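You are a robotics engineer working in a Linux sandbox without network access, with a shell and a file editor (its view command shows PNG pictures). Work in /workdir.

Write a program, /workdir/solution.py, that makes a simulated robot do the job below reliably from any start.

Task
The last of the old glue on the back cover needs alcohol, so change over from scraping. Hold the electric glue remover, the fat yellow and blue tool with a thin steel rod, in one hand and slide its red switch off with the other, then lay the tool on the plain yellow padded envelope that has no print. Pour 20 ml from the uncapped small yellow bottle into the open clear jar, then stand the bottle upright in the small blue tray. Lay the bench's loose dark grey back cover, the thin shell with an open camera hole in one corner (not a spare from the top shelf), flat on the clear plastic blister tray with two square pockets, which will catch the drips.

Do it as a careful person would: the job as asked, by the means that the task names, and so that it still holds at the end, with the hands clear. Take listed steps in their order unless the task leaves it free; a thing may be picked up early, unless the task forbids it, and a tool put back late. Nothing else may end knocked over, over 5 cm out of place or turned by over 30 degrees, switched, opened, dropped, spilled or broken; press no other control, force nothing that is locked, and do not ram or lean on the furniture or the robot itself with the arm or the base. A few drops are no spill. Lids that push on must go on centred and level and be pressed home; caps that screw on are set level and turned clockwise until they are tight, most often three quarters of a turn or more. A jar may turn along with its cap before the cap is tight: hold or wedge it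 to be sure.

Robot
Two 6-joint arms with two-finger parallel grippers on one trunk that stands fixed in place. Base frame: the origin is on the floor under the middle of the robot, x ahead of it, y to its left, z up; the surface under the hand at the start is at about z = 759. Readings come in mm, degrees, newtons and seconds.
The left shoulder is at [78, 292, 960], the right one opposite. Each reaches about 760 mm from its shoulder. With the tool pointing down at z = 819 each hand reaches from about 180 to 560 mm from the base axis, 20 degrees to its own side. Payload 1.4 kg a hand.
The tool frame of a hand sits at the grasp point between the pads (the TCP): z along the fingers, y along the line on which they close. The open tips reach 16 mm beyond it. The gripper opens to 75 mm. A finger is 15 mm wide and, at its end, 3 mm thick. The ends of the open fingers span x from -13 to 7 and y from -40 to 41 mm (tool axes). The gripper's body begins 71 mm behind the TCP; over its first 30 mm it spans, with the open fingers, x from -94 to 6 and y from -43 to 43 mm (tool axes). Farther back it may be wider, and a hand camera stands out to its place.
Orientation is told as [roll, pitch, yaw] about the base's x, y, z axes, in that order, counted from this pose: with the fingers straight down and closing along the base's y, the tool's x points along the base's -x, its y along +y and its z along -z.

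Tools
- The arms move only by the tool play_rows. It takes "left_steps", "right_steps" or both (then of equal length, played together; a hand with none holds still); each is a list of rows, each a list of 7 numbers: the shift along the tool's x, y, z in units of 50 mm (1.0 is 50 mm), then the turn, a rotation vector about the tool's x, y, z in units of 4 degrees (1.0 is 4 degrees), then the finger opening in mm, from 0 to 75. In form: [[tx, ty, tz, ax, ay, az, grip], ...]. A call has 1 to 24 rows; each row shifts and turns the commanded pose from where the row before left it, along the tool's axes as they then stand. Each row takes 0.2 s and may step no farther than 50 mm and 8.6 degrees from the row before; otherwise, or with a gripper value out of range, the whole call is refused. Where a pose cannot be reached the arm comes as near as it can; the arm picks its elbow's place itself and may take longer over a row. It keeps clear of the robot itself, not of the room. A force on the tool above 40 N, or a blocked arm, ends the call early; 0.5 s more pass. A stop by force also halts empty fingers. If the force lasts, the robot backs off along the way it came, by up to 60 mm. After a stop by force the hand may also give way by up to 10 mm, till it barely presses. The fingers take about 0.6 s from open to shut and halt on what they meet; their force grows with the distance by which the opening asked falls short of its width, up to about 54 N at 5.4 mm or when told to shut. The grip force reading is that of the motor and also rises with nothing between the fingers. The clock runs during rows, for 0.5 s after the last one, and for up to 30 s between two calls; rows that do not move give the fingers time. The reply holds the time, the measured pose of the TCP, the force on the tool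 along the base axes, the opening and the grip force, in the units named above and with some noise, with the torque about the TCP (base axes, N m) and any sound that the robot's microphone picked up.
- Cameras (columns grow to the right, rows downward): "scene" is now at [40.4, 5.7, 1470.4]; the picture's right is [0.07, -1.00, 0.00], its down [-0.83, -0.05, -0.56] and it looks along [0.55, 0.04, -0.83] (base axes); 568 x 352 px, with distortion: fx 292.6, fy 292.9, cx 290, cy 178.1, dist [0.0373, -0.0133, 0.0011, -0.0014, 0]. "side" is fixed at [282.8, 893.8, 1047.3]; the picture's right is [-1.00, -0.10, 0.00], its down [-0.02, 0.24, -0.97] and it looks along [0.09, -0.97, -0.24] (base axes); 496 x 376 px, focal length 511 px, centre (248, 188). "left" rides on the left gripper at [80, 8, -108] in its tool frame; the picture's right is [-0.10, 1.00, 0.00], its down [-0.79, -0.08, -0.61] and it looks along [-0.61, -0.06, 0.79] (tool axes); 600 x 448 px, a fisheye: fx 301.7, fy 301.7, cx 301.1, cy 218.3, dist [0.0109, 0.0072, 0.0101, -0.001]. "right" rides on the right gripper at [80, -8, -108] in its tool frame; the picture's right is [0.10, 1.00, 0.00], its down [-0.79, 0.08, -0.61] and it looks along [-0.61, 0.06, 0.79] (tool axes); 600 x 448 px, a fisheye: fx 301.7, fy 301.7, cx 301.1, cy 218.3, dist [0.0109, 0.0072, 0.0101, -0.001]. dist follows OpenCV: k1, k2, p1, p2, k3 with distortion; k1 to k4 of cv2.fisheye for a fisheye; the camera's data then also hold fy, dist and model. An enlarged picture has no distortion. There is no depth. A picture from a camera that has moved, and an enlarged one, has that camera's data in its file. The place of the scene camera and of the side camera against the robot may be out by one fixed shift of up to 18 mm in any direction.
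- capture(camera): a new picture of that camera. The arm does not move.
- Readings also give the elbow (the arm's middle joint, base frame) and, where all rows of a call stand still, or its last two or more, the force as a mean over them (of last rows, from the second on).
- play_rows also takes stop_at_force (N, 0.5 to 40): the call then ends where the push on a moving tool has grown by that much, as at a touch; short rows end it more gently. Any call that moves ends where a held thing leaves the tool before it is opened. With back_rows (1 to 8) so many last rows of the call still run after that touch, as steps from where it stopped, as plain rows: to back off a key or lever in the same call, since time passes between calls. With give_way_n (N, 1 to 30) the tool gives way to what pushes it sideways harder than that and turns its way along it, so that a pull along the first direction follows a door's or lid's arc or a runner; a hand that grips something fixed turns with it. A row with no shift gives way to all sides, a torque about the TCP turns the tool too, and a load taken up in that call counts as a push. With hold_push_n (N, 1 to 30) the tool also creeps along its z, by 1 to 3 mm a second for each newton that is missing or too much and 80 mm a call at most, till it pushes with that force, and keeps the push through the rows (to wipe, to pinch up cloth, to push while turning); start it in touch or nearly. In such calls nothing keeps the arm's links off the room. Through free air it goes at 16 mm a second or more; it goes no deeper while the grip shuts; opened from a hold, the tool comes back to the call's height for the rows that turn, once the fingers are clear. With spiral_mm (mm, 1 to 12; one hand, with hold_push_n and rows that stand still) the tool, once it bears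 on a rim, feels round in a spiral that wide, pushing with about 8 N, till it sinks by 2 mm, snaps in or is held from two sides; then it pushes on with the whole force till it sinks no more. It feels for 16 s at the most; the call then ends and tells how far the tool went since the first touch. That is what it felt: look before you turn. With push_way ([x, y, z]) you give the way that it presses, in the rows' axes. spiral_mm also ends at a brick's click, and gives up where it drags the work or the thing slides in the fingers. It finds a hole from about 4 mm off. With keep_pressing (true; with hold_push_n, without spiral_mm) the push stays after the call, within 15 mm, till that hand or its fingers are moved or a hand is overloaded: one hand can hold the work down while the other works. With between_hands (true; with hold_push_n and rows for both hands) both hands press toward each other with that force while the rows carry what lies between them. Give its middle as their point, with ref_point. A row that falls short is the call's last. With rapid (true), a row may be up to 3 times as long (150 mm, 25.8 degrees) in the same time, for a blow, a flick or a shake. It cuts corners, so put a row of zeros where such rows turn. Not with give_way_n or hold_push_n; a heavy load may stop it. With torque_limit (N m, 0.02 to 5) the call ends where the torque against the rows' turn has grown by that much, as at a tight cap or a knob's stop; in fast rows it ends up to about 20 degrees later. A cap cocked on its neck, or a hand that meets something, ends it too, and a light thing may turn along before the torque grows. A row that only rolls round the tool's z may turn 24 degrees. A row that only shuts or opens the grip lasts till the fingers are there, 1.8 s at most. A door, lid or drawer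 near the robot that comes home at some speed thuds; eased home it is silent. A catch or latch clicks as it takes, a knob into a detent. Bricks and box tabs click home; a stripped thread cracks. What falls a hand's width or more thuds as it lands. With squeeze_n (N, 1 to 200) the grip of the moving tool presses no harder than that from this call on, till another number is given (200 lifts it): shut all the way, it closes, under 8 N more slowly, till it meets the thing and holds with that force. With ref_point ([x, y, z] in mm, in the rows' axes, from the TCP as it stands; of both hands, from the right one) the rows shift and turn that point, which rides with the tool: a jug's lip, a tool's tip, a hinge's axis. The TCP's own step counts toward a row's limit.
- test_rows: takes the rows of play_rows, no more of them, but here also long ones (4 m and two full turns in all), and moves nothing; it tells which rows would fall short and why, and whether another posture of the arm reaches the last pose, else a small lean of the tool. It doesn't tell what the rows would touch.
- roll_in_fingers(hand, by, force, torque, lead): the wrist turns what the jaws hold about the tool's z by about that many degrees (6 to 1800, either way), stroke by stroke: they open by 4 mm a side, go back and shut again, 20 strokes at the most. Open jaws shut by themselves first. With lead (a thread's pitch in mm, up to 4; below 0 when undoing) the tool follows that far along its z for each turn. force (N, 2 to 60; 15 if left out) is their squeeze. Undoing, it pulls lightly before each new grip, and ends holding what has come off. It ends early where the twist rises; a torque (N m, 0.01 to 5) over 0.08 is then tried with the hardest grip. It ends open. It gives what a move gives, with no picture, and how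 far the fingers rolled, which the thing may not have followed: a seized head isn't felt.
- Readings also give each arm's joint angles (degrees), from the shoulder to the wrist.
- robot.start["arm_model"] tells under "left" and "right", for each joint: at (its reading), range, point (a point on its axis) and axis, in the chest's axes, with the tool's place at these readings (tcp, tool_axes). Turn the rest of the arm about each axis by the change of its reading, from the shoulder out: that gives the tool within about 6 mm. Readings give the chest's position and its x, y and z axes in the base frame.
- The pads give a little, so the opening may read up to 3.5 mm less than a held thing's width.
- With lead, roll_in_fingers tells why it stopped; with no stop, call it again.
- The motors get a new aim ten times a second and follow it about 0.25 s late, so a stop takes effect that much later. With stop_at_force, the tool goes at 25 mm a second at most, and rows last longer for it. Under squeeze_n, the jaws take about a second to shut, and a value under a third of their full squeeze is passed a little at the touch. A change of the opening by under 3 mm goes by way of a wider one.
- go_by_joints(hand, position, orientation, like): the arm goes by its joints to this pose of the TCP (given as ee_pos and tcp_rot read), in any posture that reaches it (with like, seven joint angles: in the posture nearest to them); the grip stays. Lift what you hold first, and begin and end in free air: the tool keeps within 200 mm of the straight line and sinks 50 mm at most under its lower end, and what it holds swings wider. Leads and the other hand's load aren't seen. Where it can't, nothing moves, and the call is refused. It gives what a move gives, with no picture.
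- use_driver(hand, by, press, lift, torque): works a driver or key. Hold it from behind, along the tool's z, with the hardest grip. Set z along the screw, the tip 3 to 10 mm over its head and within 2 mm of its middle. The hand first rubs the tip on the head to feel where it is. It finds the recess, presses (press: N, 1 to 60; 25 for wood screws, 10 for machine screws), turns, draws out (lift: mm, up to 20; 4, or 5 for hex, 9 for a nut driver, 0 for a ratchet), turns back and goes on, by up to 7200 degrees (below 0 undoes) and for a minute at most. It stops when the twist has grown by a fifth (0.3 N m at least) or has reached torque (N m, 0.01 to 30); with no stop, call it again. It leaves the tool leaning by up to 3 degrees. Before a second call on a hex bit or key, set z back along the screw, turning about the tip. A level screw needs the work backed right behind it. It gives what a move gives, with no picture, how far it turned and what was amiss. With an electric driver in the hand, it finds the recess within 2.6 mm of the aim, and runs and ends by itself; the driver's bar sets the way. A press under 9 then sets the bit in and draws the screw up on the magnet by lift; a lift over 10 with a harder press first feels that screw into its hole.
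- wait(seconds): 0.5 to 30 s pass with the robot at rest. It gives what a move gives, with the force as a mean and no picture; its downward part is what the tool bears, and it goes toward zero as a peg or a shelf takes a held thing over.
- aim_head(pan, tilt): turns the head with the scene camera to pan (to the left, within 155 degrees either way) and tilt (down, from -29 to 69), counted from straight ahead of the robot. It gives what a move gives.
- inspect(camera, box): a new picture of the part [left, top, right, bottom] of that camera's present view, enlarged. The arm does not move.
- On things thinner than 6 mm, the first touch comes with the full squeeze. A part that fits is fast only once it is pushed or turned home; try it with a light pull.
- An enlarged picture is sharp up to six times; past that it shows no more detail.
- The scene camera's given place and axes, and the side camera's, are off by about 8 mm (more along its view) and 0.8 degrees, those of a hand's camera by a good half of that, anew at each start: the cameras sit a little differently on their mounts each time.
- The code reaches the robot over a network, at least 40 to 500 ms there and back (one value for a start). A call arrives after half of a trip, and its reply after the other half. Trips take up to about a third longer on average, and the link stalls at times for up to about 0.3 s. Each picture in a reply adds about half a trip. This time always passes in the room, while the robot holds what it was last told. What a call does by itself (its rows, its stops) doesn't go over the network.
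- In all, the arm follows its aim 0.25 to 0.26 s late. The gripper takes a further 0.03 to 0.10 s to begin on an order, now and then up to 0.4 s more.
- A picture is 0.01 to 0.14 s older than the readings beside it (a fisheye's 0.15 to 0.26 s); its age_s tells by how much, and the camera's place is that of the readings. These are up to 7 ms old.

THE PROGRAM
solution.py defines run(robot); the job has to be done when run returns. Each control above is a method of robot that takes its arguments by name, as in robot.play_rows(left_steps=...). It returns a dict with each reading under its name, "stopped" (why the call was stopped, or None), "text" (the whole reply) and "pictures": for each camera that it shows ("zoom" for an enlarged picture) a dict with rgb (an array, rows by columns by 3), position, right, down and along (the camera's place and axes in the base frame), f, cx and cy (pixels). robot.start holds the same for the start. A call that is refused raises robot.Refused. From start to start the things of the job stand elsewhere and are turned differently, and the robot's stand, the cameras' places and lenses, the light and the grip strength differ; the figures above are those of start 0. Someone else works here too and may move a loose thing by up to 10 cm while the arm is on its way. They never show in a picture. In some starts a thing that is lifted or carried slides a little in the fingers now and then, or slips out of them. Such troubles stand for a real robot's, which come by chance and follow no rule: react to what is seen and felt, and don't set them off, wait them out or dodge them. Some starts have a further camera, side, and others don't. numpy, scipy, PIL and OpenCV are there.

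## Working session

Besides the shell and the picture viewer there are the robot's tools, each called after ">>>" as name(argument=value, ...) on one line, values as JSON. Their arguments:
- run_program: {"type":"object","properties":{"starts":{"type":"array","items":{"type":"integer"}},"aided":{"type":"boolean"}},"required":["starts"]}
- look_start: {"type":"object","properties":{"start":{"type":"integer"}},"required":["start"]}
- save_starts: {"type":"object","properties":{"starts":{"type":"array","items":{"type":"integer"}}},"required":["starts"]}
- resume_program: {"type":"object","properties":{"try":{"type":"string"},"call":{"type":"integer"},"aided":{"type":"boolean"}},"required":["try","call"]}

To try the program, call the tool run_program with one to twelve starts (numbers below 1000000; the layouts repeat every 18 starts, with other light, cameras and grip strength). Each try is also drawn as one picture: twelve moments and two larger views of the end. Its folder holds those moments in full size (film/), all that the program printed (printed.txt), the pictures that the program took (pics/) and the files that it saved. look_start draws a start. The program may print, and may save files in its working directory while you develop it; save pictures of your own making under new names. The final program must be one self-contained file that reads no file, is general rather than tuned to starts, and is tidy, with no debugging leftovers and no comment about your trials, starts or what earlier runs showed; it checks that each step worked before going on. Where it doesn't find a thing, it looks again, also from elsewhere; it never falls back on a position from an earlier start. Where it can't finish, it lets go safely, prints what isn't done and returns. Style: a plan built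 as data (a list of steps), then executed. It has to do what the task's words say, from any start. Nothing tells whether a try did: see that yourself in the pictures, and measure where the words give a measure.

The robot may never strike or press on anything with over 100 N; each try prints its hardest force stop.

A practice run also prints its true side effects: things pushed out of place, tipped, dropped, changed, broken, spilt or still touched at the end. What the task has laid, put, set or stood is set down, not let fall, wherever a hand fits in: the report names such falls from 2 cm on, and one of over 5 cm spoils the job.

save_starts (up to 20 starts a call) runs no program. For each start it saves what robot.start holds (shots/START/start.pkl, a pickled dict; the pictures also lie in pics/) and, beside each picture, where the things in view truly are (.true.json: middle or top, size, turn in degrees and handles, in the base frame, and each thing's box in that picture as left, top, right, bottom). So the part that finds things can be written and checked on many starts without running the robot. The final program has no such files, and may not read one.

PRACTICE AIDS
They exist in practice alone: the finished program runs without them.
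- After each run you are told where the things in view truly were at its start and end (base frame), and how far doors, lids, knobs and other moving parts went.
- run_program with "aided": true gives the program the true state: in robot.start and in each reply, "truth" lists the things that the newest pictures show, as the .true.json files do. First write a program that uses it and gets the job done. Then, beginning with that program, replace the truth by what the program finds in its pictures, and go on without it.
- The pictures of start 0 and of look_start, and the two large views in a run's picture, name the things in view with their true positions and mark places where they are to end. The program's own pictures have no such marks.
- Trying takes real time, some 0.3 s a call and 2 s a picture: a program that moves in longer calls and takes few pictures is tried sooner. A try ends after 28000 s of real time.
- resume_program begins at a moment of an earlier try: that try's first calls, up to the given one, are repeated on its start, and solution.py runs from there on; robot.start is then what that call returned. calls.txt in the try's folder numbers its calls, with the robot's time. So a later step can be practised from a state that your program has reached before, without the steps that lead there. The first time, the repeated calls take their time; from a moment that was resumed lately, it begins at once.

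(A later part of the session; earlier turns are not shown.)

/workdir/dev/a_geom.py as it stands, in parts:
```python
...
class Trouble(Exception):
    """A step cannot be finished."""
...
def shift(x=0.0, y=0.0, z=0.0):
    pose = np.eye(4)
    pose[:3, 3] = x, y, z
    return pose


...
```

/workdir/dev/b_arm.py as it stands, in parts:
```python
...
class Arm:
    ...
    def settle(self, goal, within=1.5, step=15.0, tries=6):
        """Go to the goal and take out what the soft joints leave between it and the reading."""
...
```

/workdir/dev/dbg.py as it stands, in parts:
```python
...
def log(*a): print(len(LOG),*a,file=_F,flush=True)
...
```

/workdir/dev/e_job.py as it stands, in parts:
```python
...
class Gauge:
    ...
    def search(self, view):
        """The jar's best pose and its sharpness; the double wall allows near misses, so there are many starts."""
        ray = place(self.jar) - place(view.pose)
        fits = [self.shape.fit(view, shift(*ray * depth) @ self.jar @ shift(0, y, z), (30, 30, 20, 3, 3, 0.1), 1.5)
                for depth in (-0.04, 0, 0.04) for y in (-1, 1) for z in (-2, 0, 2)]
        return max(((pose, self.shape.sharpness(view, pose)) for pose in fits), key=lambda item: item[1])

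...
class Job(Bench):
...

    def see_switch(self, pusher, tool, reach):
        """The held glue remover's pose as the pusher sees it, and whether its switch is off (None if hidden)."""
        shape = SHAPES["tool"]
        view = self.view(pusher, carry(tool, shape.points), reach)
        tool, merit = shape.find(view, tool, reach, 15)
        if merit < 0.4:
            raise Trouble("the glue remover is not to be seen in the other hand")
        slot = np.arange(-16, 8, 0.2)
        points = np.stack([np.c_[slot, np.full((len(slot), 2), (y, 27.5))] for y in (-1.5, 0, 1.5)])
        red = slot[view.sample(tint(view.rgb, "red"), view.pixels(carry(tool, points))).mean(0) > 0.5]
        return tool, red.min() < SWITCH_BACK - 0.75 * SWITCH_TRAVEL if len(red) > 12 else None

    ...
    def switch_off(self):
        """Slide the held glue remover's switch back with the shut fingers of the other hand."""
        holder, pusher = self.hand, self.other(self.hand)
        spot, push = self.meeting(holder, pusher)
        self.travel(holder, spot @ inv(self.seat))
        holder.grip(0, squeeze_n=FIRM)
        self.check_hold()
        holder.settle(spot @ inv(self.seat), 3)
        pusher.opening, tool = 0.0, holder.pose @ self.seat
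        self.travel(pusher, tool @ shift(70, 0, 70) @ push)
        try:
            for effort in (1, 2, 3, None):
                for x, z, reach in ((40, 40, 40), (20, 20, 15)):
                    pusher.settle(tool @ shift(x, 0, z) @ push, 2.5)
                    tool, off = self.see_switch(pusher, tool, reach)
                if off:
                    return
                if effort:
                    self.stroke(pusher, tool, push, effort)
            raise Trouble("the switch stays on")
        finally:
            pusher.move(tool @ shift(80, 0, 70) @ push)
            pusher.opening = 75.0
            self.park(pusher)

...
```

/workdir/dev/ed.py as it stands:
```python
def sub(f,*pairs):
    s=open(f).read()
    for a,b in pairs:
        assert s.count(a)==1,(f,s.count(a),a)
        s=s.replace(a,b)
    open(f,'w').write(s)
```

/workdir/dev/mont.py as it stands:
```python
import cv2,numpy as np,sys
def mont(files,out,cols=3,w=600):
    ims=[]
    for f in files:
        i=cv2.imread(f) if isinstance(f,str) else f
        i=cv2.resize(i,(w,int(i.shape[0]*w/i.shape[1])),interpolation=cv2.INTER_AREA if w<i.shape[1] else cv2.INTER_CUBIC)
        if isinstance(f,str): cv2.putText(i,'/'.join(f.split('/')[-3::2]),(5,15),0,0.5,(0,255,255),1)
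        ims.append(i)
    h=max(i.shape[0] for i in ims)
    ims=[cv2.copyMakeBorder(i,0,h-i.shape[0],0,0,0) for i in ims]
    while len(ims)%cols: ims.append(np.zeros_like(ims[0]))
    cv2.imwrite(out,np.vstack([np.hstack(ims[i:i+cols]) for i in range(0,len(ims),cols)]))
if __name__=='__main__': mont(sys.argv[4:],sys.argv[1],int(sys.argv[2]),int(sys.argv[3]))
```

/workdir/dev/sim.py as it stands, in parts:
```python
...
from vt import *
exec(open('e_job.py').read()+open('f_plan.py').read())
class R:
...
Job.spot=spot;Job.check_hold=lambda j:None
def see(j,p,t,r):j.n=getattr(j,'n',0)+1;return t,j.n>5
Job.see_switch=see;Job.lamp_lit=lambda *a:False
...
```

View /tmp/m.png

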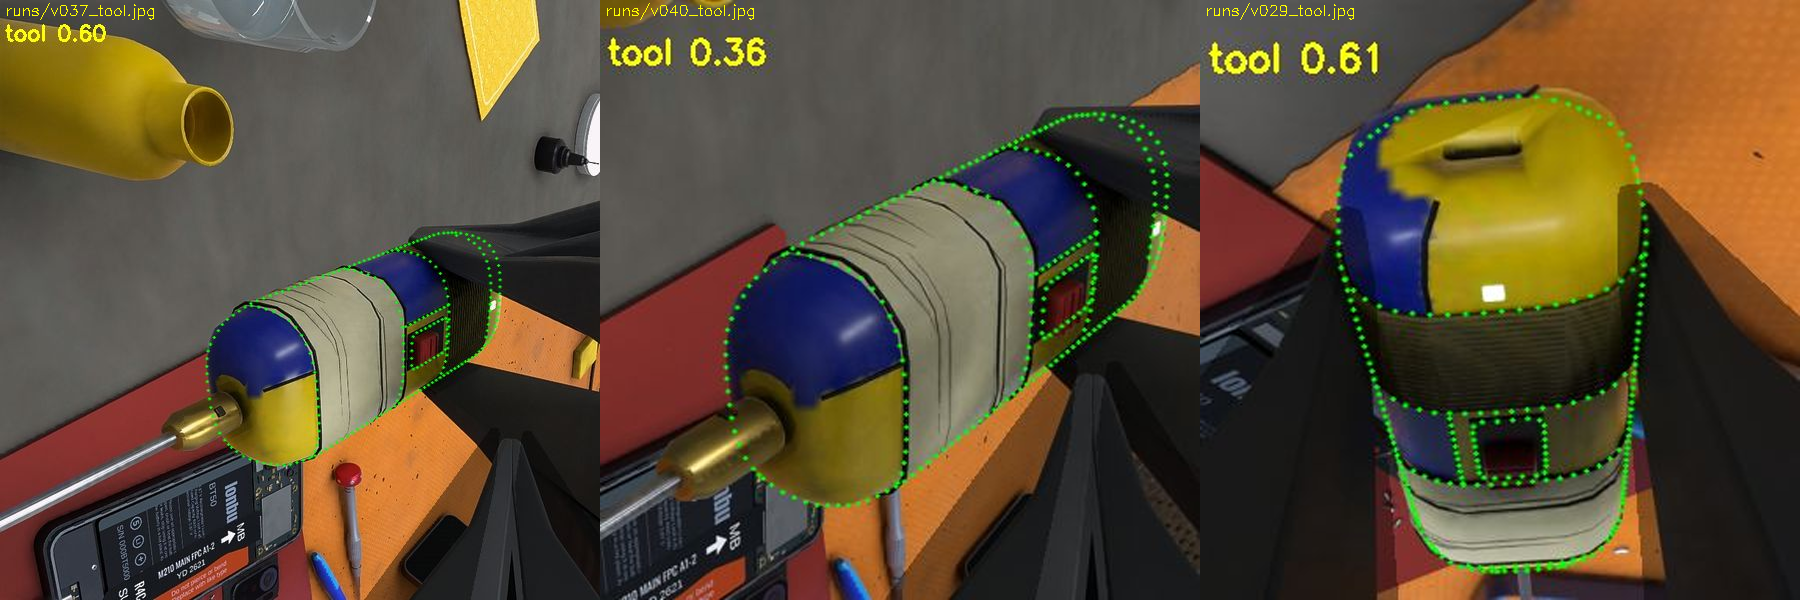

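```bash
cd /workdir/dev
python - <<'E'
from ed import sub
sub('e_job.py',
('def see_switch(self, pusher, tool, reach):','def see_switch(self, pusher, tool, reach, least):'),
('''        if merit < 0.4:
            raise Trouble("the glue''','''        if merit < least:
            raise Trouble("the glue'''),
('''                for x, z, reach in ((40, 40, 40), (20, 20, 15)):
                    pusher.settle(tool @ shift(x, 0, z) @ push, 2.5)
                    tool, off = self.see_switch(pusher, tool, reach)
''','''                for away, reach, least in ((40, 40, 0.38), (20, 15, 0.25)):     # close by, the hand shades the switch
                    pusher.settle(tool @ shift(away, 0, away) @ push, 2.5)
                    tool, off = self.see_switch(pusher, tool, reach, least)
'''))
sub('sim.py',('def see(j,p,t,r)','def see(j,p,t,r,l)'))
E
awk 'length>120{print FILENAME":"FNR}' a_geom.py b_arm.py c_vision.py d_shapes.py e_job.py f_plan.py; sh mk.sh f_plan.py dbg.py
cat > t71.py <<'E'
import glob,sys,re,collections
M=collections.defaultdict(list)
for r in sorted(sum((glob.glob('/workdir/runs/%s_*'%a) for a in sys.argv[1:]),[])):
    ctx=''
    for l in open(r+'/log.txt'):
        w=l.split()
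        if len(w)>2 and w[1]=='>>' and w[2] in('take','lay','pour','switch_off','prepare'):ctx=w[2]+(w[3].strip("[',]") if w[2] in('take','lay') else '')
        if len(w)>4 and w[1]=='see' and not re.search(r'tool-?\d',w[2]):M[ctx,w[2],w[3]].append((float(w[4]),r.split('start')[1]+':'+w[0]))
for k,v in M.items():
    v.sort();print(*k,len(v),'med %.2f'%v[len(v)//2][0],' '.join('%.2f@%s'%x for x in v[:4]))
E
python t71.py 027 028
```

```text
prepare fingers prepare 40 med 0.99 0.96@83:4 0.97@78:4 0.98@72:4 0.98@73:4
prepare envelope survey 20 med 0.96 0.91@86:13 0.93@74:13 0.93@84:13 0.93@85:13
prepare cover survey 20 med 1.00 0.99@75:13 1.00@68:13 1.00@71:13 1.00@72:13
prepare blister survey 20 med 0.93 0.71@78:13 0.81@68:13 0.87@74:13 0.89@72:13
prepare tray survey 20 med 1.00 1.00@68:13 1.00@71:13 1.00@72:13 1.00@73:13
prepare jar survey 20 med 0.95 0.90@85:13 0.91@71:13 0.91@72:13 0.93@77:13
prepare bottle survey 20 med 0.94 0.92@72:13 0.92@73:13 0.92@75:13 0.92@80:13
prepare cap survey 20 med 0.68 0.63@78:13 0.65@83:13 0.65@89:13 0.66@74:13
prepare tool survey 20 med 0.81 0.77@83:13 0.79@68:13 0.79@75:13 0.79@77:13
taketool tool spot 64 med 0.98 0.88@73:22 0.88@81:21 0.94@71:23 0.95@75:21
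taketool jar spot 10 med 0.95 0.48@80:16 0.68@73:16 0.92@68:16 0.94@79:19
taketool tool check_hold 50 med 0.78 0.41@81:33 0.42@81:33 0.42@81:35 0.42@81:35
switch_off tool check_hold 28 med 0.72 0.25@81:38 0.25@81:38 0.46@76:38 0.46@76:38
switch_off tool see_switch 82 med 0.72 0.36@83:40 0.40@83:52 0.44@83:84 0.48@73:42
laytool envelope spot 100 med 0.92 0.78@74:73 0.86@78:101 0.87@83:107 0.87@86:102
laytool tool check_hold 56 med 0.68 0.32@81:84 0.32@81:84 0.35@81:81 0.35@81:81
laytool tool spot 20 med 0.98 0.96@77:121 0.96@88:92 0.97@74:94 0.97@81:102
takebottle bottle spot 63 med 0.89 0.77@87:101 0.83@74:105 0.83@76:111 0.83@84:115
takebottle jar spot 19 med 0.95 0.45@79:105 0.87@80:98 0.88@80:101 0.90@76:105
takebottle bottle check_hold 40 med 0.80 0.77@86:124 0.78@72:117 0.78@72:119 0.78@82:121
pour jar spot 337 med 0.94 0.78@89:119 0.79@76:125 0.80@77:147 0.82@71:124
pour bottle check_hold 337 med 0.80 0.69@89:195 0.71@75:194 0.71@89:190 0.73@80:192
pour jar watch 20 med 0.93 0.84@73:136 0.86@89:125 0.88@71:130 0.88@79:129
laybottle tray spot 105 med 0.99 0.57@74:235 0.61@72:239 0.62@78:238 0.67@68:245
laybottle bottle check_hold 40 med 0.80 0.78@72:235 0.78@72:238 0.78@82:253 0.78@82:256
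laybottle bottle spot 20 med 0.84 0.82@86:256 0.83@68:264 0.83@71:254 0.83@73:268
takecover cover spot 75 med 1.00 0.02@86:268 0.03@74:263 0.06@80:284 0.44@80:287
takecover cover check_hold 44 med 0.99 0.67@83:309 0.67@83:309 0.68@83:307 0.68@83:307
laycover blister spot 104 med 0.79 0.13@88:282 0.16@73:297 0.16@81:322 0.19@83:318
laycover cover check_hold 45 med 0.98 0.63@83:317 0.63@83:317 0.65@83:314 0.65@83:314
laycover cover spot 20 med 0.98 0.90@74:323 0.90@83:336 0.92@88:304 0.93@81:348
laytool jar spot 3 med 0.16 0.04@71:73 0.16@89:74 0.27@80:70
laybottle jar spot 18 med 0.95 0.17@71:230 0.18@89:228 0.20@73:245 0.53@82:251
laycover jar spot 2 med 0.29 0.14@76:294 0.29@87:311
```

```bash
cd /workdir/dev; python mont.py /tmp/m.png 4 450 ../runs/028_start81/v033_tool.jpg ../runs/028_start81/v038_tool.jpg ../runs/028_start81/v084_tool.jpg ../runs/028_start76/v038_tool.jpg; grep "tool check_hold" ../runs/028_start81/log.txt | grep "'d'" | cut -c1-140; sed -n '1,/^class Shape/p' c_vision.py | sed -n '/^def ramp/,$p' | head -150
```

```text
33 see tool check_hold 0.41 [678.   81.2 759.5] tilt [2.5 0.4] yaw -42.1 ('d', [0.8, -1.8, 0.8])
35 see tool check_hold 0.42 [673.2  84.2 801.8] tilt [4.  0.3] yaw -41.8 ('d', [0.4, -1.6, 0.9])
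38 see tool check_hold 0.25 [398.7   2.4 903. ] tilt [ 2.6 -1.8] yaw -104.7 ('d', [-1.5, -1.0, 0.9])
81 see tool check_hold 0.35 [441.  254.5 822.1] tilt [-0.1  0.9] yaw -13.8 ('d', [14.6, -4.7, 0.1])
84 see tool check_hold 0.32 [442.2 211.8 798. ] tilt [2.1 1.1] yaw -14.8 ('d', [1.8, -1.5, 0.7])
def ramp(values, low, high):
    return np.clip((values - low) / (high - low), 0, 1)


def edge_field(rgb, smooth):
    """Per pixel, the squared colour gradient as a complex number (two channels)."""
    lab = cv2.GaussianBlur(cv2.cvtColor(rgb, cv2.COLOR_RGB2Lab), (0, 0), 0.8) * np.float32([1, 1.3, 1.3])
    gx, gy = (cv2.Sobel(lab, -1, k, 1 - k, scale=0.125) for k in (1, 0))
    return cv2.GaussianBlur(np.dstack([(gx * gx - gy * gy).sum(2), 2 * (gx * gy).sum(2)]), (0, 0), smooth)


def tint(rgb, colour):
    """How well each pixel of a white-balanced picture has the colour, from 0 to 1."""
    hue, sat, value = cv2.split(cv2.cvtColor(rgb, cv2.COLOR_RGB2HSV))
    if colour in HUES:
        middle, spread, least = HUES[colour]
        return ramp(abs((hue - middle + 180) % 360 - 180), spread + 4, spread) * ramp(sat, least - 0.1, least) * ramp(
            value, 0.12, 0.2)
    if colour == "slate":
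        return ramp((rgb[..., 2] - rgb[..., 0]) / (value + 0.05), 0.03, 0.1) * ramp(sat, 0.55, 0.45)
    if colour == "pale":
        return ramp(value, 0.5, 0.62) * ramp(sat, 0.45, 0.35)
    if colour == "glint":
        peaks = cv2.morphologyEx(value, cv2.MORPH_TOPHAT, np.ones((7, 7))) * ramp(sat, 0.35, 0.2)
        return ramp(cv2.GaussianBlur(peaks, (0, 0), 3), 0.015, 0.05)
    return ramp(value, 0.24, 0.16)


HUES = {"yellow": (49, 11, 0.5), "blue": (224, 20, 0.5), "red": (356, 10, 0.6)}     # hue, spread, saturation


class View:
    """A picture without distortion, with the pose of its camera."""

    def __init__(self, rgb, pose, focal, centre):
        self.rgb, self.pose, self.focal, self.centre = np.clip(rgb, 0, 1).astype(np.float32), pose, focal, centre
        self.clear = np.ones(rgb.shape[:2], np.float32)
        self.edges = edge_field(self.rgb, 1.2)

    def pixels(self, points):
        local = carry(inv(self.pose), points)
        return self.centre + self.focal * local[..., :2] / np.maximum(local[..., 2:], 5.0)

    def at_height(self, pose, height):
        """The pose, stood upright where its line of sight meets that height."""
        ray = place(pose) - place(self.pose)
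        return upright(shift(*ray * (height - pose[2, 3]) / ray[2]) @ pose)

    def hide(self, points):
        """Ignore the part of the picture behind the convex hull of the points."""
        hull = cv2.convexHull(np.clip(self.pixels(points), -3e4, 3e4).astype(np.int32))
        cv2.fillConvexPoly(self.clear, hull, 0)
        cv2.polylines(self.clear, [hull], True, 0, 9)

    @staticmethod
    def sample(image, pixels):
        return cv2.remap(image, np.float32(pixels).reshape(len(pixels), -1, 2), None, cv2.INTER_LINEAR)

    def profiles(self, dots, offsets):
        """Edge strength (0 to 1) across each dot at the offsets (mm), with pixels, normals and scale."""
        at = self.pixels(dots[:, :3])
        normal = unit(self.pixels(dots[:, :3] + 0.1 * dots[:, 3:]) - at)[:, ::-1] * [1, -1]
        scale = self.focal / np.maximum(carry(inv(self.pose), dots[:, :3])[:, 2], 5.0)
        across = at[:, None] + (scale[:, None] * normal)[:, None] * offsets[:, None]
        square = np.stack([normal[:, 0] ** 2 - normal[:, 1] ** 2, 2 * normal[:, 0] * normal[:, 1]], 1)
        field = self.sample(self.edges, across)
        power = 3 * (field * square[:, None]).sum(-1) - 2 * norm(field, axis=-1)
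        slope = np.sqrt(np.maximum(power, 0))
        return slope / (slope + 1.5) * self.sample(self.clear, across), at, normal, scale


def stitched(views):
    """One view out of several enlargements of the same camera."""
    focal = min(view.focal for view in views)
    corners = np.array([(corner - view.centre) * focal / view.focal
                        for view in views for corner in (0, view.rgb.shape[1::-1])])
    centre, (columns, rows) = -corners.min(0), np.ptp(corners, axis=0).astype(int)
    rgb = np.zeros((rows, columns, 3), np.float32)
    for view in views:
        scale = focal / view.focal
        cv2.warpAffine(view.rgb, np.c_[scale * np.eye(2), centre - scale * view.centre], (columns, rows), rgb,
                       borderMode=cv2.BORDER_TRANSPARENT)
    return View(rgb, views[0].pose, focal, centre)


class Camera:
    """Takes enlarged, white-balanced pictures. A hand's camera rides on its arm."""

    def __init__(self, link, name, picture, arm=None):
        self.link, self.name, self.arm, self.gain = link, name, arm, None
        self.focal, self.centre = picture["f"], np.array([picture["cx"], picture["cy"]])
        self.size = np.array(picture["rgb"].shape[1::-1])
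        pose = shift(*picture["position"])
        pose[:3, :3] = Rotation.from_matrix(np.array([picture[k] for k in ("right", "down", "along")]).T).as_matrix()
        self.seat = inv(arm.pose) @ pose if arm else pose

    @property
    def pose(self):
        return self.arm.pose @ self.seat if self.arm else self.seat

    def pixels(self, local):
        """Roughly where points, given in the camera's axes, lie in the whole picture."""
        angle = np.arctan2(norm(local[..., :2], axis=-1), local[..., 2])[..., None]
        return self.centre + self.focal * unit(local[..., :2]) * (angle if self.arm else np.tan(angle.clip(0, 1.4)))

    def share_seen(self, hands, points, blockers):
        """For each pose of the hand, how much of the points is in the picture and not behind the blockers."""
        clear = np.zeros(self.size[::-1], np.uint8)
        cv2.circle(clear, tuple(map(int, self.centre)), int(self.focal), 1, -1)
        clear[:6] = clear[-6:] = clear[:, :6] = clear[:, -6:] = 0
        for blocker in blockers:
            cv2.fillConvexPoly(clear, cv2.convexHull(self.pixels(carry(inv(self.seat), blocker)).astype(np.int32)), 0)
        return View.sample(clear, self.pixels(carry(inv(hands @ self.seat), points))).mean(1)

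    def view(self, points, margin=0.0):
        """An enlargement of the part of the picture that holds the points, with at most 4 pixels to the mm."""
        spread = margin * np.vstack([np.diag([1, 1, 0.3]), np.diag([-1, -1, -0.3])])
        local = carry(inv(self.pose), (points[:, None] + spread).reshape(-1, 3))
        at = self.pixels(local)
        if self.arm:
            at = np.clip(at, self.centre - 0.85 * self.focal, self.centre + 0.85 * self.focal)
        low = np.clip(at.min(0), 0, self.size - 60)
        high = np.clip(at.max(0), low + 60, self.size)
        picture = self.link.call("inspect", camera=self.name, box=[int(v) for v in (*low, *high)])["pictures"]["zoom"]
        rgb = picture["rgb"] / 255.0
        if self.gain is None:
            bright = rgb.max(2)
            self.gain = 0.38 / np.median(rgb[(rgb.min(2) > 0.7 * bright) & (bright > np.percentile(bright, 35))], 0)
        scale = min(1.0, 4 * max(local[:, 2].mean(), 100) / picture["f"])
        rgb = cv2.resize(rgb * self.gain, None, fx=scale, fy=scale, interpolation=cv2.INTER_AREA)
        return View(rgb, self.pose, scale * picture["f"], scale * np.array([picture["cx"], picture["cy"]]) - 0.5)


class Shape:
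```

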